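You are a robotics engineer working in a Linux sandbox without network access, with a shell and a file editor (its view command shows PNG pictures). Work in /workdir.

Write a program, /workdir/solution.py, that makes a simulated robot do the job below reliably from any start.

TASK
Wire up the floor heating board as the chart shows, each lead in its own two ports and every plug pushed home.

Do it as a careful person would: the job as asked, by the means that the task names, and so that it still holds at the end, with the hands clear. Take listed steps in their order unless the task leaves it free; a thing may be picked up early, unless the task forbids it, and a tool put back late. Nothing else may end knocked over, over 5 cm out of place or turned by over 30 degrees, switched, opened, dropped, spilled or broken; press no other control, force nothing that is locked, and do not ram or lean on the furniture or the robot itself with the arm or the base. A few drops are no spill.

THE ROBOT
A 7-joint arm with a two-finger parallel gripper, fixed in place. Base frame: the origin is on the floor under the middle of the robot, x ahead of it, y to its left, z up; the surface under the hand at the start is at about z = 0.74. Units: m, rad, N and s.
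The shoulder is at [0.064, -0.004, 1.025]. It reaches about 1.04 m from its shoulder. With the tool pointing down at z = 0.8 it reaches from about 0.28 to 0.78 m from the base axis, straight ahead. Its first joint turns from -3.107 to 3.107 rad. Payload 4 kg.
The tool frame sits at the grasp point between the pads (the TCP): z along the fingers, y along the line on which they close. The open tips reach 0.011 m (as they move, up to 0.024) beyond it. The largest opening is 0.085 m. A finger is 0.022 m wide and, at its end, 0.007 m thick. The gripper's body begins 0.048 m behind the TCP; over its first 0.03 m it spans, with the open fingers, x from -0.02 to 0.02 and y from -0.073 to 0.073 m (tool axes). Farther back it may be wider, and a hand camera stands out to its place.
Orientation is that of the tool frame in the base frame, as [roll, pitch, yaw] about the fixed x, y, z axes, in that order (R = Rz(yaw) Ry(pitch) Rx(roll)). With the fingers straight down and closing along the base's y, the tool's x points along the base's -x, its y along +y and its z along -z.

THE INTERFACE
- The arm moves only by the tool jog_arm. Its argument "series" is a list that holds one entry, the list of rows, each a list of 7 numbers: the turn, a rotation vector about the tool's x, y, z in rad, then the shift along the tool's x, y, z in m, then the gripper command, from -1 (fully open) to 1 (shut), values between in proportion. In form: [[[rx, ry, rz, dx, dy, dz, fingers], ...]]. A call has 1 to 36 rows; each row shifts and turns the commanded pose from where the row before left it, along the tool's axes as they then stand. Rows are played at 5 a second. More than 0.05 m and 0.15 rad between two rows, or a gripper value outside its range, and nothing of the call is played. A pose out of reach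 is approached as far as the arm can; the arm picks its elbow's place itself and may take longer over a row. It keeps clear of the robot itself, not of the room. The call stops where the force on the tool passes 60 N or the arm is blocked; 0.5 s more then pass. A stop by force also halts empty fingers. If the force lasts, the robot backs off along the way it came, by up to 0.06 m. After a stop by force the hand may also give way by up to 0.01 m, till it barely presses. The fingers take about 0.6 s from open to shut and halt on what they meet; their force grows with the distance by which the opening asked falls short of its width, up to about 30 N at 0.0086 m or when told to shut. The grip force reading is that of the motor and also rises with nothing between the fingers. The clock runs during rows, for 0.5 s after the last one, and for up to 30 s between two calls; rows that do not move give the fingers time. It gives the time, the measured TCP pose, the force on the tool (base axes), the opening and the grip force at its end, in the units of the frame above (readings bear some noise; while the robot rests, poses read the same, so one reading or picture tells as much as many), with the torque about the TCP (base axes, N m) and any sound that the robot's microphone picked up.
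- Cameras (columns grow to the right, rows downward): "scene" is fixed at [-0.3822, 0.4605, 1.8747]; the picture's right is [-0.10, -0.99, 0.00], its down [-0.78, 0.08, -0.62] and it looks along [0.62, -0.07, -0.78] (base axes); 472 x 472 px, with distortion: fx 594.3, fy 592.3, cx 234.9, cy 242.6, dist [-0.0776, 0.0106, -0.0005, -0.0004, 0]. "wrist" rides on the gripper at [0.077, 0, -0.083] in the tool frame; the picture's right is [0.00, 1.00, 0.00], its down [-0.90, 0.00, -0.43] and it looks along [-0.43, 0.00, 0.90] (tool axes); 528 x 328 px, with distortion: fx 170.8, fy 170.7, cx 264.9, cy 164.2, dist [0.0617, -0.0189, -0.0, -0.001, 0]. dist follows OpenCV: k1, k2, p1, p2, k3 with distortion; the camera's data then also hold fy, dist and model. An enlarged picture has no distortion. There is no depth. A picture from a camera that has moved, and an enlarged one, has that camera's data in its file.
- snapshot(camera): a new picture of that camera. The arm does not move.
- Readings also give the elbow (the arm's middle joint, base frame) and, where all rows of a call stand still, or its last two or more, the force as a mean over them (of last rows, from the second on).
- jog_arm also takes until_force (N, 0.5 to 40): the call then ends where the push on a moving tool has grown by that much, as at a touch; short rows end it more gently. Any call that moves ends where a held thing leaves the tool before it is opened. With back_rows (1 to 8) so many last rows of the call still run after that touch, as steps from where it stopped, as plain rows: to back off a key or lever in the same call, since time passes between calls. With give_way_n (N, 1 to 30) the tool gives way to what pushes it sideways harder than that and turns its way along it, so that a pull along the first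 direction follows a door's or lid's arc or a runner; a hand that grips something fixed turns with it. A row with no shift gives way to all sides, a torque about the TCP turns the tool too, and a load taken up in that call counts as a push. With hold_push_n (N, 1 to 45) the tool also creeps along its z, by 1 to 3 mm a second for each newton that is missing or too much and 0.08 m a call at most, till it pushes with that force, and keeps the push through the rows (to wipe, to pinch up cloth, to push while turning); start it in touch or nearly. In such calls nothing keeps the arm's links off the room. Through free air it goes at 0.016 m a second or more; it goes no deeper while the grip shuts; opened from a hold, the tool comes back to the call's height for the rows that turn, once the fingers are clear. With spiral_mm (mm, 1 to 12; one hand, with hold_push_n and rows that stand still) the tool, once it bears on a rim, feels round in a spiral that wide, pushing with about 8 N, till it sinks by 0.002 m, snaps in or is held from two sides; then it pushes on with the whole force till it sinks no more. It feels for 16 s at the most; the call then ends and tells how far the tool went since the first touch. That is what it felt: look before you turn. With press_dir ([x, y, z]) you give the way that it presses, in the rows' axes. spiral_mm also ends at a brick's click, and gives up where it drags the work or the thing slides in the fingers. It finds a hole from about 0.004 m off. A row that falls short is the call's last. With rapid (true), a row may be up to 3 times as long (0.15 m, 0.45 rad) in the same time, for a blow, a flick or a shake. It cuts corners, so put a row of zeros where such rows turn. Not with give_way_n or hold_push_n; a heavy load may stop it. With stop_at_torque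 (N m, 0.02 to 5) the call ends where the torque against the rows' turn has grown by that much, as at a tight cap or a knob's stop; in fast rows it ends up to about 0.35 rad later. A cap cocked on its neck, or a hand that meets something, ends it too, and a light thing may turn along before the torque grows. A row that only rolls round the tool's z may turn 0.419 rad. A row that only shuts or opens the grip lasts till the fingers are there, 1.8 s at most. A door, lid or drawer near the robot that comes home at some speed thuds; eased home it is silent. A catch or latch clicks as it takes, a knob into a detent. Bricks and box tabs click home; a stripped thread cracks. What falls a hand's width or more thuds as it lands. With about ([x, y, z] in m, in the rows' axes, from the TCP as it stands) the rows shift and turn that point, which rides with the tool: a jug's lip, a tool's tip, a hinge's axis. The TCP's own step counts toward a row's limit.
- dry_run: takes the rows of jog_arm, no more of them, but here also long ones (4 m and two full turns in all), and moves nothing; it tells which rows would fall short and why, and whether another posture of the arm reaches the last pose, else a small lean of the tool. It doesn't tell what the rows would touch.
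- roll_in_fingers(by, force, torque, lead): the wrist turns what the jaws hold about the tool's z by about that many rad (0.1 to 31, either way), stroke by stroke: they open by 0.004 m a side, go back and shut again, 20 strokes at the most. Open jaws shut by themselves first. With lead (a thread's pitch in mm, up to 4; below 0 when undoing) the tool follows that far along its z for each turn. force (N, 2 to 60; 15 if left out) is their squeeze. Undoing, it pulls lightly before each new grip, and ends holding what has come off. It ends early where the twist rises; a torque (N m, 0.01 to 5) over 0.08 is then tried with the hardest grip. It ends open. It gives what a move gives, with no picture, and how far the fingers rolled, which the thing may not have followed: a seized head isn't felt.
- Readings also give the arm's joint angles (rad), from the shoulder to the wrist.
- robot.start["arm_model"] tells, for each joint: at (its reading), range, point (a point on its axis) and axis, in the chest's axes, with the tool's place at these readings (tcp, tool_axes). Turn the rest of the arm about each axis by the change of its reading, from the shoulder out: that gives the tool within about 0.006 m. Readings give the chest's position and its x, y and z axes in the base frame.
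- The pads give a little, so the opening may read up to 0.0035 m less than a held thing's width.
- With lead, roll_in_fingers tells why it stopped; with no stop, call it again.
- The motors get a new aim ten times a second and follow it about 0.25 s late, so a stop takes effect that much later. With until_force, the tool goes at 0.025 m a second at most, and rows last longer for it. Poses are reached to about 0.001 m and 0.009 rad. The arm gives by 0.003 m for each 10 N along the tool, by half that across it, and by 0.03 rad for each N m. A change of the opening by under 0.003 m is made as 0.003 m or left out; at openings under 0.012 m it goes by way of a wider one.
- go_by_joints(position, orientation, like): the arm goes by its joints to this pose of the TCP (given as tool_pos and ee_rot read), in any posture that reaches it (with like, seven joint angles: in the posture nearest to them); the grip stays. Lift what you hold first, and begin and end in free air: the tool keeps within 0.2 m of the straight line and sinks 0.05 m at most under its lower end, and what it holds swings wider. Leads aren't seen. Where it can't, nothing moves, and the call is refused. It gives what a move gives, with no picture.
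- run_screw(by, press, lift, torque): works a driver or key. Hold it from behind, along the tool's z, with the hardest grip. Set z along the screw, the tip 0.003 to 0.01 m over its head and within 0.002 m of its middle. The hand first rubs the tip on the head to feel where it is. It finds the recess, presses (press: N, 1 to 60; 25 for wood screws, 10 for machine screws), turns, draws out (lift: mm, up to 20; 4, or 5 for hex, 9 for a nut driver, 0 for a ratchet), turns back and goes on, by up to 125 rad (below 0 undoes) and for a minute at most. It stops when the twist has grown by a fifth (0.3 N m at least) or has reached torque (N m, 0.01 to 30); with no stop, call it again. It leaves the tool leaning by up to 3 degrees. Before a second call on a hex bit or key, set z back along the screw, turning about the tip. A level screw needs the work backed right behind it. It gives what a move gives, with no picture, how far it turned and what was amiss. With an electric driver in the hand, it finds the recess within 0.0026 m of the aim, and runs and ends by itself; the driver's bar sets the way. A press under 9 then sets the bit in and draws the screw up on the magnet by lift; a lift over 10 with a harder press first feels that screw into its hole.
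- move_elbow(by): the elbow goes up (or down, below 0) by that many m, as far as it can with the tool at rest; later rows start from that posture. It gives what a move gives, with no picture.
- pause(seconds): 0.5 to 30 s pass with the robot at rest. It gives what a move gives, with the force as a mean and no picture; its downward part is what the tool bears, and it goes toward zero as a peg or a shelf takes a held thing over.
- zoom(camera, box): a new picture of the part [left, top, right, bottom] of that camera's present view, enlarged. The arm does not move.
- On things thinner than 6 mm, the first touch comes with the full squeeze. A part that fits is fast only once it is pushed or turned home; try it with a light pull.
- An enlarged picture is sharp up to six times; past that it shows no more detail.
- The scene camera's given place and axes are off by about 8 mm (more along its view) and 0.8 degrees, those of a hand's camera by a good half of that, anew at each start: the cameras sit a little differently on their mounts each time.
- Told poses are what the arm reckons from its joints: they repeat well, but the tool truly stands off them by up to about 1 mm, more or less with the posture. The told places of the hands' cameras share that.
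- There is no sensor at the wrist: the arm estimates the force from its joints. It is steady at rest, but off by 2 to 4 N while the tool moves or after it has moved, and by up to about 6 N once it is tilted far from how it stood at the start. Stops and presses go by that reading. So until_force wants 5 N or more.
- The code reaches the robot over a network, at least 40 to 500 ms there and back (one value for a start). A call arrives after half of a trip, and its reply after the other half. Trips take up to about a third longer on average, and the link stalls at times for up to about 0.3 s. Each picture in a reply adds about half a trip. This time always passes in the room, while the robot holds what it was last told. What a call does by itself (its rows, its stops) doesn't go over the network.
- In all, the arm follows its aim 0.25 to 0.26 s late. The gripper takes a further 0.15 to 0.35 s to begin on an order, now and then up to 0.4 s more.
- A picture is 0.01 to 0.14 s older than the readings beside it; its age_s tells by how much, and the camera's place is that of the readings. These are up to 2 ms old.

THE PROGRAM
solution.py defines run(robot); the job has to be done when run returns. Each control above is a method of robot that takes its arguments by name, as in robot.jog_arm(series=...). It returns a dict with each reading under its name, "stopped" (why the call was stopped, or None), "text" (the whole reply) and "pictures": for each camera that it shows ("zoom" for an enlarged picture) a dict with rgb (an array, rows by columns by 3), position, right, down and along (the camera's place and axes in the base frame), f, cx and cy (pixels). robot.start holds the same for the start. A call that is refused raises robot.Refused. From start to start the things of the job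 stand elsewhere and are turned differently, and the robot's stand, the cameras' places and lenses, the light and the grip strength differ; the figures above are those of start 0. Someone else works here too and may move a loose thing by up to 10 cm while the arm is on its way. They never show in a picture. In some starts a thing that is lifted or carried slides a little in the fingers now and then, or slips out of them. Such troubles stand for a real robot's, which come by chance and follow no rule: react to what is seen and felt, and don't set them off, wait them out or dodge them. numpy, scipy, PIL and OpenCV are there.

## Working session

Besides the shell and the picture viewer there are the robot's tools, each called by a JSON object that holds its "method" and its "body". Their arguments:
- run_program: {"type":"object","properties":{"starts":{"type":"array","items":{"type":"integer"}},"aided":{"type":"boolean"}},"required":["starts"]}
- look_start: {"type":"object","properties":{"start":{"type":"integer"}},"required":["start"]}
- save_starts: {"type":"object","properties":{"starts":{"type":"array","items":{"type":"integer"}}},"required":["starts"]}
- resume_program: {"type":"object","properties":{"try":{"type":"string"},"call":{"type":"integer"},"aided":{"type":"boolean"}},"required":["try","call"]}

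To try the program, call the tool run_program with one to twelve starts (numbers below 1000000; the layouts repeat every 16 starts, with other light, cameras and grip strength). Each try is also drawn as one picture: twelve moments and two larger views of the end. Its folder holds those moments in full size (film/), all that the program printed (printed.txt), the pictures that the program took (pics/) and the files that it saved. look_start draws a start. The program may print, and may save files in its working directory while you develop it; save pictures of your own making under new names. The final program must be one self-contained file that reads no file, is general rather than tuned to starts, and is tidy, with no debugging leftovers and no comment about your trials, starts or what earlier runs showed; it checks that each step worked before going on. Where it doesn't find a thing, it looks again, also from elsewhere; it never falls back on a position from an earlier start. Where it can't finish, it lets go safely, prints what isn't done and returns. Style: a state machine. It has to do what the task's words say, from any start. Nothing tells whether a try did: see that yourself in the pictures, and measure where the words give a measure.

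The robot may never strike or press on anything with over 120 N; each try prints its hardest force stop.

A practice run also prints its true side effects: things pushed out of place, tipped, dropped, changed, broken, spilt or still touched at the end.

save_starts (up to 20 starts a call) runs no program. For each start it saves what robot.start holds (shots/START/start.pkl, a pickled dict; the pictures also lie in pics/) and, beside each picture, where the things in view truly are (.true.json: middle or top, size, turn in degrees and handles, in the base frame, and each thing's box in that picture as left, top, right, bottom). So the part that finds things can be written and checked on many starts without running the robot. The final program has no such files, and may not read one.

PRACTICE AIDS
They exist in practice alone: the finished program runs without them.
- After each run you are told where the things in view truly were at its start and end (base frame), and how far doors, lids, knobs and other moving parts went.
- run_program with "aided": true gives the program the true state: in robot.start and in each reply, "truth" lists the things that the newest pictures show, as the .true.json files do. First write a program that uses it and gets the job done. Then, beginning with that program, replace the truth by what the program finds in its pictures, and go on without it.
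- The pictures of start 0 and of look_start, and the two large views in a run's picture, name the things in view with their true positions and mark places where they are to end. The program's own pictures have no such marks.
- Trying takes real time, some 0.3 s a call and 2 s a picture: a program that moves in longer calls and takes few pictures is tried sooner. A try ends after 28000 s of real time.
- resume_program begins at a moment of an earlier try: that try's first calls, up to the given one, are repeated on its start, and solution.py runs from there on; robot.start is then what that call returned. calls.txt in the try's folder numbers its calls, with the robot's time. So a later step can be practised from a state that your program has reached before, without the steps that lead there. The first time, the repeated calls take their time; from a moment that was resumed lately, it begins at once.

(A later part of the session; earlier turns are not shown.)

```bash
cd /workdir; sed -n 420,960p final.py
```

```text
    def stand(self, tool_point, target, heading, lean=0.0, more_lean=0.5):
        """The least tilted pose within reach that brings a point of the tool to a target."""
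        tilts = itertools.product(np.arange(0, more_lean + 0.01, 0.04), np.arange(-0.36, 0.37, 0.04))
        for extra, roll in sorted(tilts, key=lambda tilt: tilt[0] ** 2 + 4 * tilt[1] ** 2):
            axes = hand_axes(heading, lean + extra, roll)
            pose = Pose(target - axes @ tool_point, axes)
            if self.reaches(pose):
                return pose
        return None

    def move(self, *poses, gap=None, step=0.04, rest=1, guard=None, loaded=False):
        """Goes through the poses in straight lines; tells whether it got to the end.

        guard is the growth of force at which it stops; loaded says that the arm may be pressing."""
        self.gap = self.gap if gap is None else gap
        grip = 1 - 2 * self.gap / MAX_GAP
        rows = []
        for goal in poses:
            shift = goal.p - self.aim.p
            turn = Rotation.from_matrix(self.aim.R.T @ goal.R).as_rotvec()
            count = int(max(np.linalg.norm(shift) / step, np.linalg.norm(turn) / 0.13)) + 1
            for i in range(count):
                axes = self.aim.R @ Rotation.from_rotvec(turn * i / count).as_matrix()
                rows.append([*turn / count, *shift @ axes / count, grip])
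            self.aim = goal
        rows = np.array(rows + [[0, 0, 0, 0, 0, 0, grip]] * rest, float).tolist()
        options = {} if guard is None else {"until_force": guard}
        for first in range(0, len(rows), 36):
            self.reply = self.robot.jog_arm(series=[rows[first:first + 36]], **options)
            if self.reply["stopped"]:
                self.aim = self.pose
                return False
        off, turned = np.linalg.norm(self.pose.p - self.aim.p), angle_between(self.pose.R, self.aim.R)
        if not loaded and (off > 0.004 or turned > 0.015):
            self.aim = self.pose
        return loaded or (off < 0.015 and turned < 0.05)

    def true_up(self):
        """At rest in free air: the next move also takes out what the arm stands off its aim."""
        self.aim = Pose(self.pose.p, self.aim.R)

    def take_working_posture(self, place, heading):
        """Goes to a place in the posture in which no joint nears its end while the camera looks outward.

        The arm does not always find a way there; it is easier the more the hand points ahead."""
        like = WORKING_POSTURE + np.arctan2(place[1], place[0]) * np.eye(7)[0]
        for lean, higher in itertools.product((0.0, 0.5, 1.0), np.linspace(-0.04, 0.04, 10)):
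            position = place + rotation(heading) @ [0.1 * lean, 0.0, 0.1 * lean + higher]
            orientation = Rotation.from_matrix(hand_axes(heading, lean)).as_euler("xyz")
            try:
                self.reply = self.robot.go_by_joints(position=position.tolist(), orientation=orientation.tolist(),
                                                     like=like.tolist())
            except self.robot.Refused:
                continue
            self.aim = self.pose
            if np.abs(self.reply["joint angles"] - like).max() < 1.5:
                return True
        return False

    def look(self, target, zoom):
        """An enlarged picture around a point of the base frame."""
        local = (self.pose @ self.camera_in_tool @ self.calibration.mount).local(target)
        size = np.array(self.lens["rgb"].shape[1::-1], float)
        centre = local[:2] / local[2] * self.lens["f"] + [self.lens["cx"], self.lens["cy"]]
        corner = np.clip(centre - size / zoom / 2, 0, size - size / zoom)
        box = [int(round(v)) for v in (*corner, *(corner + size / zoom))]
        reply = self.robot.zoom(camera="wrist", box=box)
        return HandView(reply["pictures"]["zoom"], self.told_pose, self.screws, self.calibration)


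def sight(distance, angle):
    """The point of the tool frame at this distance from the camera and this angle ahead of z."""
    return CAMERA_IN_TOOL + distance * np.array([-np.sin(angle), 0.0, np.cos(angle)])


# ---------------------------------------------------------------- reading

def lettering(grey, widest_gap):
    """The writing in the middle of a patch, cut to its outline, light on dark; or None."""
    ink = np.abs(grey - np.median(grey))
    rows, columns = ink.shape
    middle = ink[:, columns * 3 // 8:columns * 5 // 8]
    ink = np.clip(ink / max(np.percentile(middle, 98), 1.0), 0, 1)
    mask = np.zeros(ink.shape, np.uint8)
    for part in blobs(ink > 0.5, least=6):
        x, _, width, height = cv2.boundingRect(part)
        if x > 0 and x + width < columns and rows / 4 < height < rows:
            mask[tuple(part.astype(int).T[::-1])] = 1
    words = blobs(cv2.dilate(mask, np.ones((3, widest_gap), np.uint8)))
    if not words:
        return None
    left, top, width, height = cv2.boundingRect(max(words, key=len))
    x, y, width, height = cv2.boundingRect(mask[top:top + height, left:left + width])
    return ink[top + y:top + y + height, left + x:left + x + width]


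def read_label(view, board, index):
    """The writing above a port."""
    width = 0.024 if index in BOX_PORTS else 0.064
    grid = face_grid(board, PORT_Y[index], LABEL_HEIGHT, (width, 0.014), 0.00025)
    return lettering(view.rectify(grid).mean(2), 13)


def writing_likeness(a, b):
    """Near 1 where two cut-out writings say the same, whatever their size and weight."""
    aspects = [w.shape[1] / w.shape[0] for w in (a, b)]
    size = (int(24 * np.mean(aspects)), 24)
    a, b = (cv2.GaussianBlur(np.pad(cv2.resize(w, size, interpolation=cv2.INTER_AREA), 2), (0, 0), 1.2)
            for w in (a, b))
    return np.corrcoef(a.ravel(), b.ravel())[0, 1] - 0.3 * abs(np.log(aspects[0] / aspects[1]))


def pair_writings(these, those):
    """For each of these, the index of the same writing among those; None if in doubt."""
    if any(w is None for w in these + those):
        return None
    likeness = np.array([[writing_likeness(a, b) for b in those] for a in these])
    rows, columns = linear_sum_assignment(likeness, maximize=True)
    totals = sorted(likeness[rows, order].sum() for order in itertools.permutations(columns))
    sure = likeness[rows, columns].min() > 0.55 and totals[-1] - totals[-2] > 0.2
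    return columns if sure else None


def chart_bars(view, board):
    """The two ends (device side first) of each coloured bar of the chart, in pixels."""
    masks = colour_masks(view.rgb, bright_colour(view.rgb))
    bars = {}
    for colour in COLOURS[:4]:
        for pixels in sorted(blobs(masks[colour], least=60), key=len, reverse=True):
            centre = pixels.mean(0)
            axis = np.linalg.svd(pixels - centre, full_matrices=False)[2]
            along, across = ((pixels - centre) @ axis.T).T
            ends = np.array([pixels[along < along.min() + 0.11 * np.ptp(along)].mean(0),
                             pixels[along > along.max() - 0.11 * np.ptp(along)].mean(0)])
            places = board.local(view.hit(ends, board.p + 0.08 * UP, UP))
            if 5 < np.ptp(along) / (np.ptp(across) + 1) < 14 and places[:, 0].min() > 0.1:
                bars[colour] = ends[np.argsort(-places[:, 1])]
                break
    return bars


def read_chart(view, board):
    """The rows of the chart as {colour: (device name, socket letter)}, or None."""
    bars = chart_bars(view, board)
    if len(bars) < 4:
        return None
    across = sum(right - left for left, right in bars.values())
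    order = sorted(bars, key=lambda colour: bars[colour].mean(0) @ [-across[1], across[0]])
    length, pitch = 200, 50
    sheet = np.stack(np.meshgrid(np.arange(-190.0, 270), np.arange(5.0 * pitch) - 25), -1)
    for black_row in range(5):
        colours = order[:black_row] + ["black"] + order[black_row:]
        drawn = np.array([[x, pitch * colours.index(c)] for c in order for x in (0, length)], float)
        seen = np.concatenate([bars[c] for c in order]).astype(float)
        to_picture, _ = cv2.findHomography(drawn, seen)
        if to_picture is None or np.abs(cv2.perspectiveTransform(drawn[None], to_picture)[0] - seen).max() > 3:
            continue
        pixels = cv2.perspectiveTransform(sheet, to_picture)
        lines = sample(view.rgb, pixels).mean(2).reshape(5, pitch, -1)
        black_bar = lines[black_row, 24:27, 190:190 + length]
        if view.holds(pixels).all() and np.percentile(black_bar, 90) < 0.55 * np.median(lines):
            return {colour: (lettering(line[2:37, :175], 17), lettering(line[:39, 410:], 3))
                    for colour, line in zip(colours, lines)}
    return None


def wiring_plan(chart, labels):
    """The two ports of each colour, or None if the chart's words can't be told apart."""
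    devices, sockets = (pair_writings([chart[colour][side] for colour in COLOURS], [labels[i] for i in ports])
                        for side, ports in enumerate((DEVICE_PORTS, BOX_PORTS)))
    if devices is None or sockets is None:
        return None
    return {colour: sorted((DEVICE_PORTS[d], BOX_PORTS[s])) for colour, d, s in zip(COLOURS, devices, sockets)}


# ---------------------------------------------------------------- plugs

def plug_solids():
    """Points whose hulls are the body, the boot and the first stretch of the cord."""
    quarter = np.linspace(0, np.pi / 2, 4)
    octant = np.array([[np.cos(a) * np.cos(b), np.sin(a) * np.cos(b), np.sin(b)] for a in quarter for b in quarter])
    corner = np.array([BODY_LENGTH, BODY_WIDTH, BODY_WIDTH]) / 2 - BODY_ROUNDING + BODY_ROUNDING * octant
    body = np.vstack([corner * signs for signs in itertools.product((1, -1), repeat=3)])
    angles = np.linspace(0, 2 * np.pi, 20, endpoint=False)

    def ring(behind, radius):
        return np.array([[-BODY_LENGTH / 2 - behind, radius * np.cos(a), radius * np.sin(a)] for a in angles])

    return (body, np.vstack([ring(0, BOOT_RADII[0]), ring(BOOT_LENGTH, BOOT_RADII[1])]),
            np.vstack([ring(0, CORD_RADIUS), ring(BOOT_LENGTH + 0.008, CORD_RADIUS)]))


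PLUG_SOLIDS = plug_solids()
EDGE_INSET = 0.4    # pixels by which blur and shading draw a plug's edge inward
COLOUR_CONTRAST = {"red": (1, -1, 0), "blue": (-1, 0, 1), "yellow": (0, 1, -1), "green": (-1, 1, 0),
                   "black": (-1 / 3, -1 / 3, -1 / 3)}


def paint_hulls(shape, outlines):
    """A mask of the convex hulls of several sets of (column, row)."""
    mask = np.zeros(shape, np.uint8)
    for points in outlines:
        hull = cv2.convexHull(np.round(np.clip(points, -1e4, 1e4) * 16).astype(np.int32))
        cv2.fillConvexPoly(mask, hull, 1, shift=4)
    return mask


def box_corners(low, high):
    return np.array(list(itertools.product(*zip(low, high))))


def plug_outline(view, plug, spacing):
    """Points of the plug (its own frame) on its outline in the picture, and the outward normals."""
    solids = [view.project(plug(solid)).astype(np.float32) for solid in PLUG_SOLIDS]
    orders = [cv2.convexHull(pixels, returnPoints=False)[:, 0] for pixels in solids]
    hulls = [pixels[order] for pixels, order in zip(solids, orders)]
    points, normals = [], []
    for k in (0, 1):
        loop = np.append(orders[k], orders[k][0])
        sides = np.diff(solids[k][loop], axis=0)
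        run = np.append(0, np.cumsum(np.linalg.norm(sides, axis=1)))
        for s in np.arange(0, run[-1], spacing):
            i = np.searchsorted(run, s, side="right") - 1
            share = (s - run[i]) / (run[i + 1] - run[i])
            pixel = tuple(float(v) for v in solids[k][loop[i]] + share * sides[i])
            if all(cv2.pointPolygonTest(hulls[j], pixel, True) < -2 for j in range(3) if j != k):
                points.append((1 - share) * PLUG_SOLIDS[k][loop[i]] + share * PLUG_SOLIDS[k][loop[i + 1]])
                normals.append(np.array([sides[i][1], -sides[i][0]]) / (run[i + 1] - run[i]))
    return np.array(points), np.array(normals)


def plug_edges(view, colour, plug, span, between_pads):
    """Looks for the edge of a colour within span of a plug's outline.

    Gives the outline's points that have one, their normals, the edge pixels, and the share found."""
    scale = view.scale(plug.p)
    points, normals = plug_outline(view, plug, max(0.0006 * scale, 1.0))
    if between_pads:
        visible = np.abs(points[:, 1]) < BODY_WIDTH / 2 - 0.0008
        points, normals = points[visible], normals[visible]
    pixels = view.project(plug(points))
    steps = np.arange(-np.ceil(span * scale) - 4, np.ceil(span * scale) + 4.1, 0.5)
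    probes = pixels[:, None] + steps[:, None] * normals[:, None]
    values = sample(view.rgb, probes) / view.table_colour @ np.array(COLOUR_CONTRAST[colour])
    inside = sample(view.masks[colour], probes) > 0.5
    fall = (values[:, 6:-10] - values[:, 10:-6]) * (inside[:, :-16] & ~inside[:, 16:] & view.holds(probes[:, 8:-8], 3))
    found = fall.max(1) > 0.025
    peak = np.clip(fall - 0.75 * fall.max(1, keepdims=True), 0, None)[found]
    peak *= np.abs(np.arange(fall.shape[1]) - peak.argmax(1)[:, None]) <= 3
    edges = pixels[found] + normals[found] * (peak @ steps[8:-8] / peak.sum(1) + EDGE_INSET)[:, None]
    return points[found], normals[found], edges, found.mean()


def fit_plug(views, colour, guess, freedom, between_pads=False):
    """Fits a plug's outline to pictures.

    freedom gives how far it may shift along and turn about its own axes.  Gives the pose and the
    share of the outline that lies on an edge of that colour, in the worst picture."""
    def posed(x):
        return guess @ displacement(x)

    def errors(x):
        return [((view.project(posed(x)(points)) - edges) * normals).sum(1) / view.scale(guess.p)
                for view, (points, normals, edges, _) in zip(views, traced)]

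    def misfits(x):
        scaled = np.concatenate(errors(x)) / (span / 3)
        return np.concatenate([scaled / (1 + scaled ** 2) ** 0.35, x / freedom])

    if not all(view.scale(guess.p) > 0 and view.holds(view.project(guess.p)) for view in views):
        return guess, 0.0
    x = np.zeros(6)
    for span in (0.004, 0.003, 0.002, 0.001, 0.001):
        traced = [plug_edges(view, colour, posed(x), span, between_pads) for view in views]
        if min(len(points) for points, *_ in traced) < 12:
            return guess, 0.0
        x = least_squares(misfits, x, x_scale=freedom, max_nfev=15).x
    return posed(x), min(share * np.mean(np.abs(error) < max(0.0005, 1 / view.scale(guess.p)))
                         for view, (*_, share), error in zip(views, traced, errors(x)))


def best_fit(view, colour, guesses, freedom, between_pads=False):
    """The best of the fits that begin at several guesses."""
    return max((fit_plug([view], colour, guess, freedom, between_pads) for guess in guesses), key=lambda fit: fit[1])


class TableMap:
    """What one picture shows on a level over the table, seen from above, a cell to the millimetre.

    frame gives the map's middle, its level and its upward direction (x); seated are the plugs in ports."""

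    def __init__(self, view, board, frame, size, seated):
        self.view = view
        self.grid = Grid(frame.p, -frame.R[:, 1], -frame.R[:, 0], size, 0.001)
        points = self.grid.points()
        pixels = view.project(points)
        fingers = [view.project(view.tool(box_corners((-0.014, -wide, back), (0.014, wide, front))))
                   for wide, back, front in ((0.035, -0.02, FINGER_REACH + 0.002), (0.075, -0.05, -0.012))]
        plugged = [view.project(plug(solid)) for plug in seated for solid in PLUG_SOLIDS[:2]]
        covered = cv2.dilate(paint_hulls(view.rgb.shape[:2], fingers + plugged), disc(5))
        x, y, _ = np.moveaxis(board.local(points), -1, 0)
        on_board = (x > BOARD_FRONT) & (np.abs(y) < BOARD_HALF_LENGTH + 0.3 * np.maximum(x, 0))
        self.seen = view.holds(pixels) & ~on_board & (sample(covered, pixels) == 0)
        self.masks = {colour: (sample(mask, pixels) > 0.5) & self.seen for colour, mask in view.masks.items()}
        self.things = np.any(list(self.masks.values()), axis=0)

    def shadow(self, plug, shape=None, shift=0):
        """The cells that a plug with this pose hides."""
        outlines = [self.grid.cells(self.view.hit(self.view.project(plug(solid)), self.grid.corner, UP)) + shift
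                    for solid in PLUG_SOLIDS]
        return paint_hulls(shape or self.seen.shape, outlines)

    def crossings(self):
        """For pairs of colours (upper, lower), over how many cells the one is seen to interrupt the other."""
        masks = {colour: cv2.medianBlur(mask.astype(np.uint8), 3) for colour, mask in self.masks.items()}
        wide = {colour: grown(mask, 5) for colour, mask in masks.items()}
        found = Counter()
        for lower in COLOURS:
            for a, b in itertools.combinations(blobs(masks[lower], least=80), 2):
                distances, nearest = KDTree(b).query(a)
                closest = distances.argmin()
                columns, rows = np.linspace(a[closest], b[nearest[closest]], 20).round().astype(int).T
                for upper in COLOURS:
                    if upper != lower and distances.min() < 70 and wide[upper][rows, columns].mean() > 0.6:
                        found[upper, lower] += distances.min()
        return found

    def plugs(self, colour):
        """The loose plugs of a colour as (score, pose), the clearest first."""
        half, slack = 42, 10
        own = self.masks[colour].astype(np.float32)
        evidence = own - (self.seen & ~self.things)
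        thickness = cv2.GaussianBlur(own, (0, 0), 4.5)
        peaks = (thickness > 0.45) & (thickness == cv2.dilate(thickness, disc(15))) & (cv2.blur(own, (61, 61)) < 0.45)
        own, evidence = (np.pad(image, half + slack) for image in (own, evidence))
        found = []
        for cell in (part.mean(0).round().astype(int) for part in blobs(peaks)):
            window = np.s_[cell[1]:cell[1] + 2 * (half + slack) + 1, cell[0]:cell[0] + 2 * (half + slack) + 1]
            tried = []
            for heading in np.arange(0, 2 * np.pi, np.pi / 18):
                plug = Pose(self.grid.point(cell), rotation(heading))
                inner = self.shadow(plug, (2 * half + 1,) * 2, half - cell)
                rim = (cv2.dilate(inner, disc(9)) - cv2.dilate(inner, disc(3))).astype(np.float32)
                scores = (cv2.matchTemplate(evidence[window], inner.astype(np.float32), cv2.TM_CCORR) / inner.sum()
                          - cv2.matchTemplate(own[window], rim, cv2.TM_CCORR) / rim.sum())
                _, score, _, at = cv2.minMaxLoc(scores)
                tried.append((score, Pose(self.grid.point(cell + at - slack), plug.R)))
            found.append(max(tried, key=lambda entry: entry[0]))
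        return distinct([entry for entry in found if entry[0] > 0.35])


def distinct(plugs):
    """Of several (score, pose) at one place, keeps the clearest."""
    kept = []
    for score, plug in sorted(plugs, key=lambda entry: -entry[0]):
        if all(np.linalg.norm(plug.p - other.p) > 0.016 for _, other in kept):
            kept.append((score, plug))
    return kept


# ---------------------------------------------------------------- planning

def seat(board, port, back=0.0):
    """The pose of a plug that is home in a port, or stands back from there."""
    return Pose(board([-BODY_LENGTH / 2 - back, PORT_Y[port], 0.0]), board.R)


def at_height(pose, z):
    return Pose(np.array([*pose.p[:2], z]), pose.R)


def hand_points():
    """Points that fill the outline of the fingers, their links and the camera (tool frame)."""
    pad = GRASP_GAP / 2
    layers = ((FINGER_REACH, 0.0, 0.011, pad + 0.007), (-0.008, 0.0, 0.0135, pad + 0.014),
              (-0.016, 0.0, 0.0195, pad + 0.014), (-0.027, 0.0, 0.0195, pad + 0.032),
              (-0.070, 0.0, 0.0195, 0.068), (-0.065, 0.075, 0.025, 0.045))
    return np.array([[middle + x, y, z] for z, middle, deep, wide in layers
                     for x in np.linspace(-deep, deep, 5) for y in np.linspace(-wide, wide, 13)])


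HAND_POINTS = hand_points()


def clear_of_board(tool, board, ports):
    """Whether the hand can come down to this pose beside the board and the plugs in these ports."""
    x, y, z = board.local(tool(HAND_POINTS)).T
    front = np.where(z < 0.018 - PORT_HEIGHT, BOARD_FRONT, -0.003)
    hits = (x > front) & (np.abs(y) < BOARD_HALF_LENGTH) & (z < BOARD_TOP + 0.004)
    for port in ports:
        hits |= (x > -0.042) & (np.abs(y - PORT_Y[port]) < 0.011) & (z < 0.011)
    return not hits.any()


def lowest_tip(tool):
    """The height of the lowest corner of the finger tips."""
    corner = np.array([FINGER_WIDTH / 2, GRASP_GAP / 2 + FINGER_THICKNESS, FINGER_REACH])
    return tool(box_corners(corner * [-1, -1, 1], corner))[:, 2].min()


def with_tips_at(tool, z):
    return tool.shifted((z - lowest_tip(tool)) * UP)


def holding(plug, lean, roll=0.0):
    """The tool pose that holds a plug deep between the pads, leaning against its axis."""
    axes = rotation(plug.heading, plug.pitch, roll) @ hand_axes(0.0, lean)
    tool = Pose(plug([-GRIP_BEHIND, 0.0, 0.0]) - axes @ [0.0, 0.0, FINGER_REACH], axes)
    return with_tips_at(tool, plug.p[2] - BODY_WIDTH / 2 + LOW_LEVEL)


def loop_outline(ports):
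    """Where the cord between two ports will stand, in the board's x and y."""
    middle, half = PORT_Y[ports].mean(), np.ptp(PORT_Y[ports]) / 2
    depth = np.sqrt(2 * (CORD_LENGTH / np.pi) ** 2 - half ** 2)
    angles = np.linspace(0, np.pi, 25)
    bow = np.column_stack([-BODY_LENGTH - BOOT_LENGTH - depth * np.sin(angles), middle + half * np.cos(angles)])
    return np.vstack([[0, middle + half], bow, [0, middle - half]]).astype(np.float32)


def hindrance(ports, places):
    """How much a lead in these ports is in the way of plugs at these places (the board's x and y)."""
    outline = loop_outline(ports)
    inside = np.array([cv2.pointPolygonTest(outline, (float(x), float(y)), True) for x, y in places])
    from_port = np.abs(places[:, 1:] - PORT_Y[ports]).min(1)
    by_port = np.clip((places[:, 0] + 0.11) / 0.04, 0, 1) * np.exp(-(from_port / 0.045) ** 2)
    return 0.8 * (inside > 0) + 3 * np.exp(-(inside / 0.03) ** 2) + 4 * by_port


@dataclass(eq=False)
class LoosePlug:
    """A plug on the table; place is its x and y in the board's frame."""
    colour: str
    pose: Pose
    place: np.ndarray


class Layout:
    """The loose plugs, and what follows from their places for the order of the work.

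    A plugged lead stands in a loop over the table and hinders the taking of plugs under it, and a
    lead that is lifted drags along those that lie on it.  So upper leads go first, and a plug that
    would end up under a loop is moved to a free spot beforehand."""

    SPOTS = np.array(list(itertools.product(np.arange(-0.21, -0.075, 0.01), np.arange(-0.42, 0.5, 0.01))))

    def __init__(self, board, wiring, home, plugs, maps):
        self.board, self.wiring, self.home, self.plugs = board, wiring, home, plugs
        self.finished = [colour for colour in COLOURS if home >= set(wiring[colour])]
        self.loops = {colour: hindrance(wiring[colour], self.SPOTS) for colour in COLOURS}
        self.under = {(colour, plug): hindrance(wiring[colour], plug.place[None])[0]
                      for colour in COLOURS for plug in plugs}
        crossings = sum((table.crossings() for table in maps), Counter())
        self.lying_on = {(a, b) for a, b in crossings if crossings[a, b] > crossings[b, a] and a not in self.finished}
        columns, rows = maps[0].grid.cells(board(np.pad(self.SPOTS, ((0, 0), (0, 1))))).round().astype(int).T
        self.cords = {colour: grown(solid(np.any([table.masks[colour] for table in maps], 0), 3), 35)[rows, columns]
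                      for colour in COLOURS}
        self.drawbacks = {plug: self.spot_drawbacks(plug) for plug in plugs}

    def plugs_of(self, colour):
        return sorted((plug for plug in self.plugs if plug.colour == colour), key=lambda plug: -plug.place[1])

    def spot_drawbacks(self, plug):
        """For each spot, what speaks against laying this plug there as things now lie."""
        total = sum(1.5 * self.cords[colour] for colour in COLOURS if colour != plug.colour)
        total = total + sum(self.loops[colour] for colour in self.finished)
        for other in self.plugs:
            if other is not plug:
                total += 6 * np.exp(-(np.linalg.norm((self.SPOTS - other.place) / [0.055, 0.042], axis=1)) ** 4)
        far_ends = [other.place for other in self.plugs_of(plug.colour) if other is not plug]
        far_ends += [np.array([-0.07, PORT_Y[port]]) for port in self.wiring[plug.colour] if port in self.home]
        for end in far_ends:
            apart = (self.SPOTS[:, 1] - end[1]) * np.sign(plug.place[1] - end[1])
            total += 3 * (apart < 0.05) + 3 * (np.linalg.norm(self.SPOTS - end, axis=1) > 0.24)
        return total

    def best_spot(self, plug, start, earlier=()):
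        """The cost and place of the best spot for a plug that is at start and has to wait for earlier leads."""
        costs = self.drawbacks[plug] + sum(self.loops[colour] for colour in earlier)
        costs = costs + 10 * np.linalg.norm(self.SPOTS - start, axis=1)
        return costs.min(), self.SPOTS[costs.argmin()]

    def waiting(self, plug, earlier, movable):
        """What it costs that a plug waits for the earlier leads, and the spot to move it to, or None."""
        staying = sum(self.under[colour, plug] for colour in earlier)
        moving, spot = self.best_spot(plug, plug.place, earlier)
        moving += 1.0 + 0.5 * any(lower == plug.colour for _, lower in self.lying_on)
        return (moving, spot) if moving < staying and plug.colour in movable else (staying, None)

    def next_step(self, setbacks, movable):
        """The plug to take next, with its port, or else with the spot that it is to be moved to."""
        def cost(order):
            total = 20 * (setbacks[order[0]] // 4) + 12 * self.home.isdisjoint(self.wiring[order[0]])
            total += 5 * sum((later, sooner) in self.lying_on for sooner, later in itertools.combinations(order, 2))
            return total + sum(waiting(plug, frozenset(order[:order.index(plug.colour)]))[0] for plug in self.plugs)

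        waiting = cache(lambda plug, earlier: self.waiting(plug, earlier, movable))
        order = min(itertools.permutations(sorted({plug.colour for plug in self.plugs})), key=cost)
        for plug in self.plugs:
            spot = waiting(plug, frozenset(order[:order.index(plug.colour)]))[1]
            if spot is not None and self.under[order[0], plug] > 0.5:
                return plug, None, spot
        return *self.first_end(order[0], setbacks[order[0]] % 4 > 1), None

    def first_end(self, colour, other_way):
        """The plug and port to begin with, so that the lead's other plug is neither dragged nor covered."""
        def strain(span):
            return 3 * max(0.06 - span, 0) + max(span - 0.22, 0)

        plugs, ports = self.plugs_of(colour), [port for port in self.wiring[colour] if port not in self.home]
        if len(plugs) < 2:
            return plugs[0], min(ports, key=lambda port: abs(PORT_Y[port] - plugs[0].place[1]))
        left_first = strain(PORT_Y[ports[0]] - plugs[1].place[1]) <= strain(plugs[0].place[1] - PORT_Y[ports[1]])
        end = int(left_first == other_way)
        return plugs[end], ports[end]


class Surroundings:
    """What lies around the place of a grasp: raised cords, other plugs, and cords flat on the table."""

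    def __init__(self, maps, plug, colour, raised_colours):
        floor = maps[0]
        self.grid = floor.grid
        columns, rows = np.meshgrid(np.arange(floor.grid.columns), np.arange(floor.grid.rows))
        self.x, self.y = 0.001 * (rows.mean() - rows), 0.001 * (columns.mean() - columns)
        shadow = floor.shadow(plug) > 0
        lying_on_it = {c for c in COLOURS if c != colour and (solid(floor.masks[c], 3) & shadow).sum() > 12}
        self.raised = np.zeros_like(shadow)
        for level in maps:
            x, y, _ = np.moveaxis(plug.local(level.grid.points()), -1, 0)
            own = grown(level.shadow(plug), 7) | ((x < 0) & (np.abs(y) < 0.008 - 0.6 * x))
            for c in set(raised_colours) | (lying_on_it if level is floor else set()):
                self.raised |= solid(level.masks[c] & ~(own & (c == colour)), 3)
        others = floor.things & ~grown(shadow, 5)
        self.bulky = grown(solid(others, 9), 9)
        self.cords = solid(others, 3)
        self.unseen = ~floor.seen
        self.fingers = ((np.abs(self.x + GRIP_BEHIND) < FINGER_WIDTH / 2 + 0.002)
                        & (np.abs(self.y) < GRASP_GAP / 2 + FINGER_THICKNESS + 0.003))

    def tip_level(self):
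```

```bash
cd /workdir; sed -n 960,1528p final.py
```

```text
    def tip_level(self):
        """How far down the finger tips can go."""
        beside = self.fingers & (np.abs(self.y) > 0.006)
        return OVER_CORD_LEVEL if (self.cords & beside).sum() > 8 else LOW_LEVEL

    def entries(self, tolerance):
        """Shifts from the grasp to places where the fingers can come down and the plug go up, best first.

        tolerance is the number of cells of other things that may be in the way."""
        def count(things, shape):
            row, column = self.grid.rows // 2, self.grid.columns // 2
            kernel = shape[row - 30:row + 31, column - 30:column + 31]
            return cv2.filter2D(things.astype(np.float32), -1, kernel.astype(np.float32))

        nose = (self.x > 0) & (self.x < BODY_LENGTH / 2 + PIN_LENGTH + 0.002) & (np.abs(self.y) < 0.009)
        hits = count(self.raised, self.fingers | nose) + count(self.bulky, self.fingers)
        in_line = np.abs(self.y) < 0.0005
        free = (hits < tolerance) & (count(self.unseen, self.fingers) < 0.3 * self.fingers.sum())
        free &= (np.abs(self.x) < 0.075) & (np.abs(self.y) < 0.065)
        if (self.bulky & self.fingers).sum() > tolerance:
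            free &= in_line
        cost = np.where(self.x < 0, -self.x, 1.5 * self.x) + np.where(in_line, 0.0, 0.025 + 1.5 * np.abs(self.y))
        cost += 0.001 * hits.round()
        cells = np.argwhere(free)[np.argsort(cost[free])][:3000:3, ::-1]
        return self.grid.point(cells) - self.grid.point([self.grid.columns // 2, self.grid.rows // 2])


def cord_places(table, colour, plug):
    """Poses along a plug's cord, a centimetre apart, with x toward the plug."""
    place = Pose(plug([-BODY_LENGTH / 2 - 0.004, 0.0, 0.0]), rotation(plug.heading))
    own, turns = table.masks[colour].astype(np.float32), np.linspace(-0.7, 0.7, 29)
    for _ in range(20):
        rays = np.array([[place(rotation(turn) @ [-s, 0, 0]) for s in np.linspace(0.006, 0.024, 10)] for turn in turns])
        scores = sample(own, table.grid.cells(rays)).mean(1)
        if scores.max() < 0.2:
            return
        axes = place.R @ rotation(turns[scores > 0.85 * scores.max()].mean())
        place = Pose(place.p - 0.01 * axes[:, 0], axes)
        yield place


def cord_is_alone(maps, colour, place):
    """Whether the fingers would meet nothing but the one cord at this place."""
    patch = maps[0].grid.cells(Grid(place.p, place.R[:, 0], place.R[:, 1], (0.028, 0.036), 0.001).points())

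    def count(mask):
        return sample(mask.astype(np.float32), patch).sum()

    others = sum(count(solid(table.masks[c], 3)) for table in maps for c in COLOURS if c != colour)
    return others < 10 and 60 < count(maps[0].masks[colour]) < 200 and count(~maps[0].seen) < 100


@dataclass
class Grasp:
    """The tool's pose, its lean against the thing's axis, and the shift to where the hand comes down."""
    tool: Pose
    lean: float
    entry: np.ndarray


# ---------------------------------------------------------------- the job

class State(Enum):
    FIND_BOARD = auto()
    MEASURE_PORTS = auto()
    READ_CHART = auto()
    SURVEY = auto()
    INSPECT = auto()
    PULL_CLEAR = auto()
    PICK_UP = auto()
    MOVE_ASIDE = auto()
    CARRY = auto()
    AIM = auto()
    PUSH = auto()
    SET_DOWN = auto()
    RELEASE = auto()
    CHECK_PLUG = auto()
    GRIP_AGAIN = auto()
    CHECK_ALL = auto()
    WITHDRAW = auto()
    DONE = auto()


class Push(Enum):
    HOME = auto()       # the plug was heard to snap in
    STUCK = auto()      # it goes no farther
    MISSED = auto()     # its pin bears on the rim of the port


class Job:
    """Each state has a method of its name, which does the step, checks it and gives the next state."""

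    def __init__(self, robot):
        self.robot, self.hand = robot, Hand(robot)
        self.board, self.sightings, self.labels = None, [], {}
        self.wiring = {}            # colour: its two ports
        self.home = set()           # the ports whose plugs were seen to be home
        self.rounds = Counter()     # how often each state was entered
        self.setbacks = Counter()   # colour: steps that went wrong since its last plug went home
        self.moves = Counter()      # colour: how often its plugs were moved out of the way
        self.balked = []            # where the fingers came down in vain
        # The step in hand: the table as last surveyed, the plug, and its port or the spot to move it to.
        self.layout = self.loose = self.colour = self.port = self.spot = None
        # The plug's pose, a picture of it from above, the way to take it, its pose in the tool's frame,
        # and where the port was seen to be, relative to its reckoned place.
        self.plug = self.top_view = self.grasp = self.grip = self.offset = None

    def run(self):
        state = State.FIND_BOARD
        while state is not State.DONE:
            self.rounds[state] += 1
            try:
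                state = getattr(self, state.name.lower())()
            except self.robot.Refused as refusal:
                print("A call was refused:", refusal)
                state = State.DONE if state is State.WITHDRAW else State.WITHDRAW

    # ------------------------------------------------------------ looking

    @property
    def table(self):
        return self.board.p[2] - PORT_HEIGHT

    def rise(self, height):
        """Goes straight up until the finger tips are at least this high."""
        if lowest_tip(self.hand.aim) < height - 0.008:
            self.hand.move(with_tips_at(self.hand.aim, height), step=0.03, rest=0)

    def look_at(self, target, heading, lean, distance, angle, zoom, gap=GRASP_GAP):
        """Takes the empty hand's camera over the board or the table, and a picture from there."""
        pose = self.hand.stand(sight(distance, angle), target, heading, lean)
        for _ in range(2):
            self.rise(self.board.p[2] + TRAVEL_HEIGHT)
            if pose is None or self.hand.move(pose, gap=gap):
                break
        return self.hand.look(target, zoom)

    def search_views(self):
        """Pictures that may show the board: those of the start, then from several other places."""
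        yield from (View(self.robot.start["pictures"][camera]) for camera in ("scene", "wrist"))
        for bearing in (0.6, 0.1, 1.1, -0.4):
            self.hand.move(Pose(rotation(bearing) @ [0.38, 0.0, LOOKOUT_Z], self.hand.aim.R))
            yield from (View(self.robot.snapshot(camera=camera)["pictures"][camera]) for camera in ("wrist", "scene"))

    def measure(self, view, within):
        """Adds the ports that a picture shows to the fit of the board and the calibration."""
        points = {port: spot_port(view, self.board, port, within) for port in range(len(PORT_Y))}
        self.sightings += [(view, port, view.project(point)) for port, point in points.items() if point is not None]
        if not self.sightings:
            return np.inf
        self.board, self.hand.calibration, misfit = adjust(self.board, self.sightings)
        return misfit

    def map_table(self, view, frame, size, level=BODY_WIDTH / 2):
        frame = at_height(Pose(frame.p, rotation(frame.heading)), self.table + level)
        return TableMap(view, self.board, frame, size, [seat(self.board, port) for port in self.home])

    def loose_plugs(self, table, colour):
        """The plugs of a colour that a map shows, as (support, pose)."""
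        fits = [fit_plug([table.view], colour, plug, LYING) for _, plug in table.plugs(colour)]
        return [(support, plug) for plug, support in fits if support > 0.35]

    def search_table(self, colours):
        """Pictures the table until the loose plugs of these colours are found, or all of it has been seen.

        Gives the plugs, the colours of which some are missing, and the maps of the pictures."""
        side = np.sign(self.board.local(self.hand.pose.p)[1]) or 1
        found, maps = {colour: [] for colour in colours}, []
        for x, y in ((-0.15, 0.18), (-0.15, -0.18), (-0.2, -0.38), (-0.22, 0.0), (-0.2, 0.38)):
            view = self.look_at(self.board([x, side * y, -PORT_HEIGHT]), self.board.heading, 0.0, 0.33, 0.06, 1.6)
            maps.append(self.map_table(view, self.lying_at((-0.17, 0.0), self.board.heading), (1.3, 0.34)))
            for colour in colours:
                clearest = distinct(found[colour] + self.loose_plugs(maps[-1], colour))
                found[colour] = clearest[:len(self.open_ports(colour))]
            unfound = [colour for colour in colours if len(found[colour]) < len(self.open_ports(colour))]
            if not unfound:
                break
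        plugs = [LoosePlug(c, pose, self.board.local(pose.p)[:2]) for c in colours for _, pose in found[c]]
        return plugs, unfound, maps

    def stands_out(self, view, colour, port):
        """How far a picture shows a plug to stand out of its port, or None if it isn't there."""
        home = seat(self.board, port)
        plug, support = best_fit(view, colour, [home, seat(self.board, port, 0.005)], IN_PORT)
        return -home.local(plug.p)[0] if support > 0.4 else None

    # ------------------------------------------------------------ choosing

    def open_ports(self, colour):
        return [port for port in self.wiring[colour] if port not in self.home]

    def retry(self, state=State.SURVEY):
        """Counts a step that went wrong against the lead in hand."""
        self.setbacks[self.colour] += 1
        return state if self.setbacks[self.colour] < SETBACKS_PER_PLUG else State.SURVEY

    def lying_at(self, place, heading):
        return Pose(self.board([*place, BODY_WIDTH / 2 - PORT_HEIGHT]), rotation(heading))

    def possible(self, tool):
        return self.hand.reaches(tool) and clear_of_board(tool, self.board, self.home)

    def plan_grasp(self):
        """How to take the plug so that it can be brought to its port or its spot; or None."""
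        maps = [self.map_table(self.top_view, self.plug, (0.22, 0.22), level) for level in MAP_LEVELS]
        around = Surroundings(maps, self.plug, self.colour, [c for c in COLOURS if len(self.open_ports(c)) < 2])
        entries = [entry for entry in around.entries(4 + 40 * (self.setbacks[self.colour] // 3))
                   if all(np.linalg.norm(self.plug.p + entry - place) > 0.012 for place in self.balked)]
        goal = self.spot or seat(self.board, self.port, -0.02)
        level = self.table + around.tip_level()
        for roll, lean in itertools.product(GRASP_ROLLS, GRASP_LEANS):
            tool = holding(self.plug, lean, roll)
            tool = with_tips_at(tool, max(lowest_tip(tool), level))
            if self.possible(tool) and self.hand.reaches(holding(goal, lean)):
                for entry in entries:
                    if self.possible(tool.shifted(entry)) and self.possible(tool.shifted(entry / 2)):
                        return Grasp(tool, lean, entry)
        return None

    def plan_pull(self):
        """A tool pose on a free stretch of the plug's cord, and that at the end of the pull; or None."""
        view = self.hand.look(self.plug.p, 1.4)
        maps = [self.map_table(view, self.plug, (0.4, 0.4), level) for level in (CORD_RADIUS, *MAP_LEVELS[1:])]
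        for steps, place in enumerate(cord_places(maps[0], self.colour, self.plug)):
            astray = wrap(place.heading - self.board.heading)
            facing = astray if abs(astray) < np.pi / 2 else wrap(astray + np.pi)
            turned = np.clip(facing - astray, -WIDEST_TURN, WIDEST_TURN)
            pull = min(0.05 + 0.01 * steps, 0.12) * place.R[:, 0] + 0.02 * self.board.R[:, 0]
            end = np.clip(self.board.local(place.p - pull)[:2], [-0.22, -0.45], [-0.14, 0.5])
            for lean in (0.0, *GRASP_LEANS):
                tools = [with_tips_at(holding(thing, lean), self.table + level) for thing, level in (
                    (Pose(place.p, rotation(self.board.heading + facing)), 0.0005),
                    (self.lying_at(end, self.board.heading + turned), OVER_CORD_LEVEL))]
                if all(map(self.possible, tools)) and cord_is_alone(maps, self.colour, place):
                    return tools
        return None

    # ------------------------------------------------------------ handling

    def hover(self, tool, height, gap=GRASP_GAP):
        """Brings the empty hand from above to where its finger tips are at this height over a tool pose."""
        above = with_tips_at(tool, self.board.p[2] + TRAVEL_HEIGHT)
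        return self.hand.move(above, with_tips_at(tool, height), gap=gap, step=0.03)

    def take(self):
        """Comes down at the entry, slides in (which pushes raised cords aside) and shuts the fingers."""
        hand, tool, entry = self.hand, self.grasp.tool, self.grasp.entry
        sideways = abs(entry @ tool.R[:, 1]) > 0.001
        level = self.table + (OVER_PLUG_LEVEL if sideways else OVER_CORD_LEVEL)
        slide = with_tips_at(tool, max(level, lowest_tip(tool)))
        there = hand.move(with_tips_at(tool, self.table + HOVER_LEVEL).shifted(entry), step=0.02)
        hand.true_up()
        there = there and hand.move(slide.shifted(entry), slide, tool, step=0.01, guard=11)
        if there or np.linalg.norm(hand.pose.p - tool.p) < 0.003:
            hand.move(gap=0.0, rest=2, loaded=True)
            if self.held():
                return True
            hand.move(gap=GRASP_GAP)
        return False

    def haul(self, *poses):
        """Carries the plug through these poses; a cord that catches gets a second, firmer pull."""
        return any(self.held() and self.hand.move(*poses, step=0.02, rest=2, guard=guard) for guard in (12, 20))

    def lift(self, height):
        """Takes the plug back out to where the fingers came down, and up to this height."""
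        lifted = self.hand.aim.shifted(0.005 * UP)
        clear = lifted.shifted(self.grasp.entry)
        return self.haul(lifted, clear, clear.shifted((height - clear(self.grip.p)[2]) * UP))

    def lay_down(self):
        if self.held():
            self.hand.move(with_tips_at(self.hand.aim, self.table + LOW_LEVEL), step=0.01, guard=8)
        self.hand.move(gap=GRASP_GAP)

    def held(self):
        return 0.0135 < self.hand.reply["finger_gap"] < 0.0178

    def carrying(self, plug):
        """The tool pose that brings the held plug to a pose."""
        return plug @ self.grip.inverse()

    def from_home(self):
        """Where the held plug is, by the arm's reckoning, relative to its place in the port."""
        return seat(self.board, self.port).local(self.hand.pose(self.grip.p))

    def press(self, offset):
        """Pushes the held plug at its port in steps; tells how that ended."""
        hand = self.hand

        def go(back, **options):
            return hand.move(self.carrying(seat(self.board, self.port, back).shifted(offset)), step=0.008, **options)

        if -self.from_home()[0] > PIN_LENGTH:
            go(PIN_LENGTH + 0.005)
            hand.true_up()
        idle = hand.force
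        for back in np.arange(0.002, -0.032, -PUSH_STEP):
            free = go(back, rest=2, loaded=True)
            force, out = (idle - hand.force) @ self.board.R[:, 0], -self.from_home()[0]
            if "snap" in hand.reply["text"]:
                go(back - PUSH_STEP, rest=2, loaded=True)   # the catch takes a little before the stop
                return Push.HOME
            if force > 10 and out > max(0.006, PIN_LENGTH - 0.0003 - PAD_GIVE * force):
                go(PIN_LENGTH + 0.008)
                return Push.MISSED
            if force > HARDEST_PUSH or out < -0.004 or not free:
                break
        return Push.STUCK

    def unload(self):
        """Takes the push off the held plug without pulling at it."""
        hand, inward = self.hand, self.board.R[:, 0]
        hand.move(hand.aim.shifted(inward * ((hand.pose.p - hand.aim.p) @ inward)), step=0.01, loaded=True)

    # ------------------------------------------------------------ states

    def find_board(self):
        """Finds the board roughly, and makes sure of it by the row of its ports."""
        hand, in_posture = self.hand, False
        hand.move(at_height(hand.pose, LOOKOUT_Z))
        for view in self.search_views():
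            self.board = find_board(view)
            if self.board is None:
                continue
            in_front = np.array([*self.board([-0.2, 0.0, 0.0])[:2], LOOKOUT_Z])
            in_posture = in_posture or hand.take_working_posture(in_front, self.board.heading)
            if not in_posture:
                continue
            view = self.look_at(self.board.p, self.board.heading, 0.45, 0.33, 0.38, 1.15, MAX_GAP)
            self.board = match_port_row(view, self.board)
            if self.board is not None:
                self.measure(view, 0.012)
                return State.MEASURE_PORTS
        return State.WITHDRAW

    def measure_ports(self):
        """Pictures the ports from several sides, which fixes the board and the calibration."""
        nearer = 0.015 * (self.rounds[State.MEASURE_PORTS] - 1)
        for y, turn, ports in ((0.235, 0, (0, 1, 2)), (0.15, 0.6, ()), (0.05, -0.6, ()), (0.0, 0, BOX_PORTS),
                               (-0.05, 0.6, ()), (-0.14, -0.6, ()), (-0.245, 0, (8, 9))):
            stance = (0.0, 0.23, 0.85, 2.6) if turn else (0.5 + 3 * nearer, 0.25 - nearer, 0.47, 3.4 - 20 * nearer)
            view = self.look_at(self.board([0, y, 0]), self.board.heading + turn, *stance, MAX_GAP)
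            misfit = self.measure(view, 0.010)
            self.labels.update({port: view for port in ports})
        if misfit < 0.0005 and len(self.sightings) >= 20:
            return State.READ_CHART
        return State.MEASURE_PORTS if self.rounds[State.MEASURE_PORTS] < 3 else State.WITHDRAW

    def read_chart(self):
        """Matches the words in the chart's rows with the labels over the ports."""
        labels = [read_label(self.labels[port], self.board, port) for port in range(len(PORT_Y))]
        for y, zoom in ((0.0, 1.4), (0.12, 1.4), (-0.12, 1.4), (0.0, 1.1)):
            view = self.look_at(self.board([0.27, y, 0.09]), self.board.heading, 0.6, 0.40, 0.15, zoom)
            chart = read_chart(view, self.board)
            self.wiring = chart and wiring_plan(chart, labels)
            if self.wiring:
                return State.SURVEY
        return State.MEASURE_PORTS if self.rounds[State.MEASURE_PORTS] < 3 else State.WITHDRAW

    def survey(self):
        """Finds the loose plugs as they now lie, and chooses what to do with which of them."""
        wanted = [c for c in COLOURS if self.open_ports(c) and self.setbacks[c] < SETBACKS_PER_PLUG]
        if not wanted:
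            return State.CHECK_ALL
        plugs, unfound, maps = self.search_table(wanted)
        for colour in unfound:
            for port in self.open_ports(colour):
                if any(self.stands_out(table.view, colour, port) is not None for table in maps):
                    self.colour, self.port = colour, port
                    return State.CHECK_PLUG
        if not plugs:
            self.setbacks.update(wanted * 6)
            return State.SURVEY
        self.layout = Layout(self.board, self.wiring, self.home, plugs, maps)
        movable = {colour for colour in wanted if self.moves[colour] < MOVES_PER_LEAD}
        self.loose, self.port, place = self.layout.next_step(self.setbacks, movable)
        self.colour, self.plug, self.spot = self.loose.colour, self.loose.pose, None
        if place is not None:
            self.moves[self.colour] += 1
            along = self.lying_at(place, 0.0).p - self.plug([-0.2, 0.0, 0.0])
            turn = np.clip(wrap(np.arctan2(along[1], along[0]) - self.board.heading), -1.0, 1.0)
            self.spot = self.lying_at(place, self.board.heading + turn)
        return State.INSPECT

    def inspect(self):
        """Looks at the chosen plug from above, and plans how to take it."""
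        turn = np.clip(wrap(self.plug.heading - self.board.heading), -WIDEST_TURN, WIDEST_TURN)
        self.top_view = self.look_at(self.plug.p, self.board.heading + turn, 0.0, 0.26, 0.0, 2.4)
        seen = self.loose_plugs(self.map_table(self.top_view, self.plug, (0.22, 0.22)), self.colour)
        near = [plug for _, plug in seen if np.linalg.norm(plug.p - self.plug.p) < 0.025]
        if not near:
            return self.retry()
        self.plug = near[0]
        if abs(wrap(self.plug.heading - self.board.heading)) <= WIDEST_TURN and self.setbacks[self.colour] % 4 < 3:
            self.grasp = self.plan_grasp()
            if self.grasp is not None:
                return State.PICK_UP
        return State.PULL_CLEAR

    def pull_clear(self):
        """Draws a plug that can't be taken as it lies into the open by its cord, turning it toward the board."""
        hand, plan = self.hand, self.plan_pull()
        if plan is not None and self.hover(plan[0], self.table + HOVER_LEVEL, CORD_GAP):
            start, end = plan
            hand.true_up()
            hand.move(start, step=0.01, guard=8)
            hand.move(gap=0.0, rest=2, loaded=True)
            if 0.001 < hand.reply["finger_gap"] < 2 * BOOT_RADII[0]:
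                hand.move(with_tips_at(start, self.table + OVER_CORD_LEVEL), end, step=0.01, guard=11)
            hand.move(gap=CORD_GAP)
        return self.retry()

    def pick_up(self):
        """Takes a last look at the plug from just above it, and grips it."""
        hand = self.hand
        if not self.hover(self.grasp.tool, self.table + HOVER_LEVEL):
            return self.retry()
        close = hand.look(self.plug.p, 3.4)
        plug, support = fit_plug([self.top_view, close], self.colour, self.plug, PROPPED)
        propped = support > 0.5 and plug.p[2] > self.plug.p[2] + 0.0015
        plug, support = fit_plug([close], self.colour, plug if propped else self.plug, LYING)
        self.plug = plug
        self.grasp = self.plan_grasp() if support > 0.35 else None
        if self.grasp is None:
            return self.retry()
        if not self.take():
            self.balked.append(plug.p + self.grasp.entry)
            return self.retry()
        self.grip = Pose(hand.pose.local(plug.p) * [1, 0, 1], hand_axes(0.0, self.grasp.lean).T)
        return State.CARRY if self.spot is None else State.MOVE_ASIDE

    def move_aside(self):
        """Lays the held plug on its spot, out of the way of the leads that go in before it."""
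        height = self.spot.p[2] + ASIDE_LIFT
        if not (self.lift(height) and self.haul(self.carrying(at_height(self.spot, height)))):
            return State.SET_DOWN
        self.lay_down()
        return State.SURVEY

    def carry(self):
        """Brings the held plug over the other leads to just before its port."""
        over = seat(self.board, self.port, AIM_BACK + 0.012).shifted(CARRY_HEIGHT * UP)
        before = seat(self.board, self.port, AIM_BACK)
        arrived = self.lift(over.p[2]) and self.haul(self.carrying(over), self.carrying(before))
        return State.AIM if arrived and self.held() else State.SET_DOWN

    def aim(self):
        """Sees how the plug sits between the pads and where the port is, both in one picture."""
        hand = self.hand
        expected = hand.pose @ self.grip
        view = hand.look(expected([0.010, 0, 0]), 3.4)
        plug, support = fit_plug([view], self.colour, expected, IN_HAND, between_pads=True)
        if support < 0.9:
            guesses = [expected @ Pose(np.array([x, 0.0, 0.0]), rotation(0.0, pitch))
                       for x, pitch in ((0, 0), (-0.005, 0), (0.005, 0), (0, 0.25), (0, -0.25))]
            plug, support = best_fit(view, self.colour, guesses, IN_HAND, between_pads=True)
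        hole = spot_port(view, self.board, self.port, 0.004)
        slip = expected.inverse() @ plug
        self.grip = self.grip @ Pose(slip.p, rotation(0.0, slip.pitch))
        self.offset = np.zeros(3) if hole is None else hole - self.board([0.0, PORT_Y[self.port], 0.0])
        at_home = self.carrying(seat(self.board, self.port))
        well_held = support > 0.5 and slip.p[0] < 0.006
        room = hand.reaches(at_home) and clear_of_board(at_home.shifted(-0.002 * self.board.R[:, 0]), self.board, ())
        return State.PUSH if well_held and room else State.SET_DOWN

    def push(self):
        """Pushes the plug home; one that won't go in is taken back."""
        hand = self.hand
        for height in (0.0, 0.003, -0.003):
            outcome = self.press(self.offset + height * UP)
            if outcome is not Push.MISSED or not self.held():
                break
        if outcome is Push.HOME:
            return State.RELEASE
        if outcome is Push.STUCK:
            self.unload()
            home, nearly = seat(self.board, self.port), seat(self.board, self.port, 0.003)
            plug, support = fit_plug([hand.look(home.p, 3.4)], self.colour, nearly, IN_PORT, between_pads=True)
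            if support > 0.5 and home.local(plug.p)[0] > -0.0055:
                return State.RELEASE
        hand.move(hand.aim.shifted(-0.02 * self.board.R[:, 0]), step=0.008, loaded=True)
        return State.SET_DOWN

    def set_down(self):
        """Lays the plug, if it is still held, on the nearest free spot, to take it anew."""
        if self.held():
            plug = self.hand.aim @ self.grip
            spot = self.lying_at(self.layout.best_spot(self.loose, self.board.local(plug.p)[:2])[1], plug.heading)
            height = self.board.p[2] + CARRY_HEIGHT
            self.haul(self.carrying(at_height(plug, height)), self.carrying(at_height(spot, height)))
        self.lay_down()
        return self.retry()

    def release(self):
        """Lets go of the plug in its port."""
        hand = self.hand
        self.unload()
        hand.move(gap=GRASP_GAP, loaded=True)
        hand.move(hand.aim.shifted(-0.004 * self.board.R[:, 0]), rest=0)
        return State.CHECK_PLUG

    def check_plug(self):
        """Measures in a picture whether the plug is all the way in."""
        home = seat(self.board, self.port)
        for lean in (0.15, 0.4):
            view = self.look_at(home.p, self.board.heading, lean, 0.22, 0.0, 3.0)
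            out = self.stands_out(view, self.colour, self.port)
            if out is not None:
                break
        if out is None:
            return self.retry()
        if out > HOME_WITHIN:
            self.plug = seat(self.board, self.port, out)
            return self.retry(State.GRIP_AGAIN)
        self.home.add(self.port)
        self.setbacks[self.colour], self.balked = 0, []
        return State.SURVEY

    def grip_again(self):
        """Takes a plug that stands out of its port, to push it once more."""
        hand, beyond = self.hand, seat(self.board, self.port, -0.02)
        lean = next((lean for lean in GRASP_LEANS if hand.reaches(holding(beyond, lean))), GRASP_LEANS[-1])
        tool = holding(self.plug, lean).shifted(-0.002 * self.board.R[:, 0])
        there = self.hover(tool, self.board.p[2] + CARRY_HEIGHT)
        hand.true_up()
        if there and hand.move(tool, step=0.01, guard=8):
            hand.move(gap=0.0, rest=2, loaded=True)
            if self.held():
                self.grip = hand.pose.inverse() @ self.plug
                self.press((hand.aim @ self.grip).p - self.plug.p)
        return State.RELEASE

    def check_all(self):
        """Looks whether every plug is still home."""
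        for ports in ((9, 8), (7, 6), (5, 4, 3), (2, 1, 0)):
            middle = self.board([-BODY_LENGTH / 2, PORT_Y[list(ports)].mean(), 0.0])
            view = self.look_at(middle, self.board.heading, 0.15, 0.24, 0.0, 2.8)
            for colour, port in itertools.product(COLOURS, ports):
                if port in self.wiring[colour] and port in self.home:
                    out = self.stands_out(view, colour, port)
                    if (out is None or out > HOME_WITHIN) and self.rounds[State.CHECK_ALL] <= 6:
                        self.home.remove(port)
                        self.colour, self.port = colour, port
                        return State.CHECK_PLUG
        return State.WITHDRAW

    def withdraw(self):
        """Lets go and takes the hand clear."""
        hand = self.hand
        self.lay_down()
        self.rise(LOOKOUT_Z - 0.1)
        if self.wiring:
            hand.move(hand.aim.shifted(-0.1 * self.board.R[:, 0]))
        return State.DONE

    def report(self):
        if not self.wiring:
            return "Not done: the board could not be surveyed or its chart not be read; no lead was moved."
        unfinished = ", ".join(colour for colour in COLOURS if self.open_ports(colour))
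        if unfinished:
            return f"Not done: these leads are not home at both ends: {unfinished}."
        return "All ten plugs are home."


def run(robot):
    job = Job(robot)
    job.run()
    print(job.report())
```

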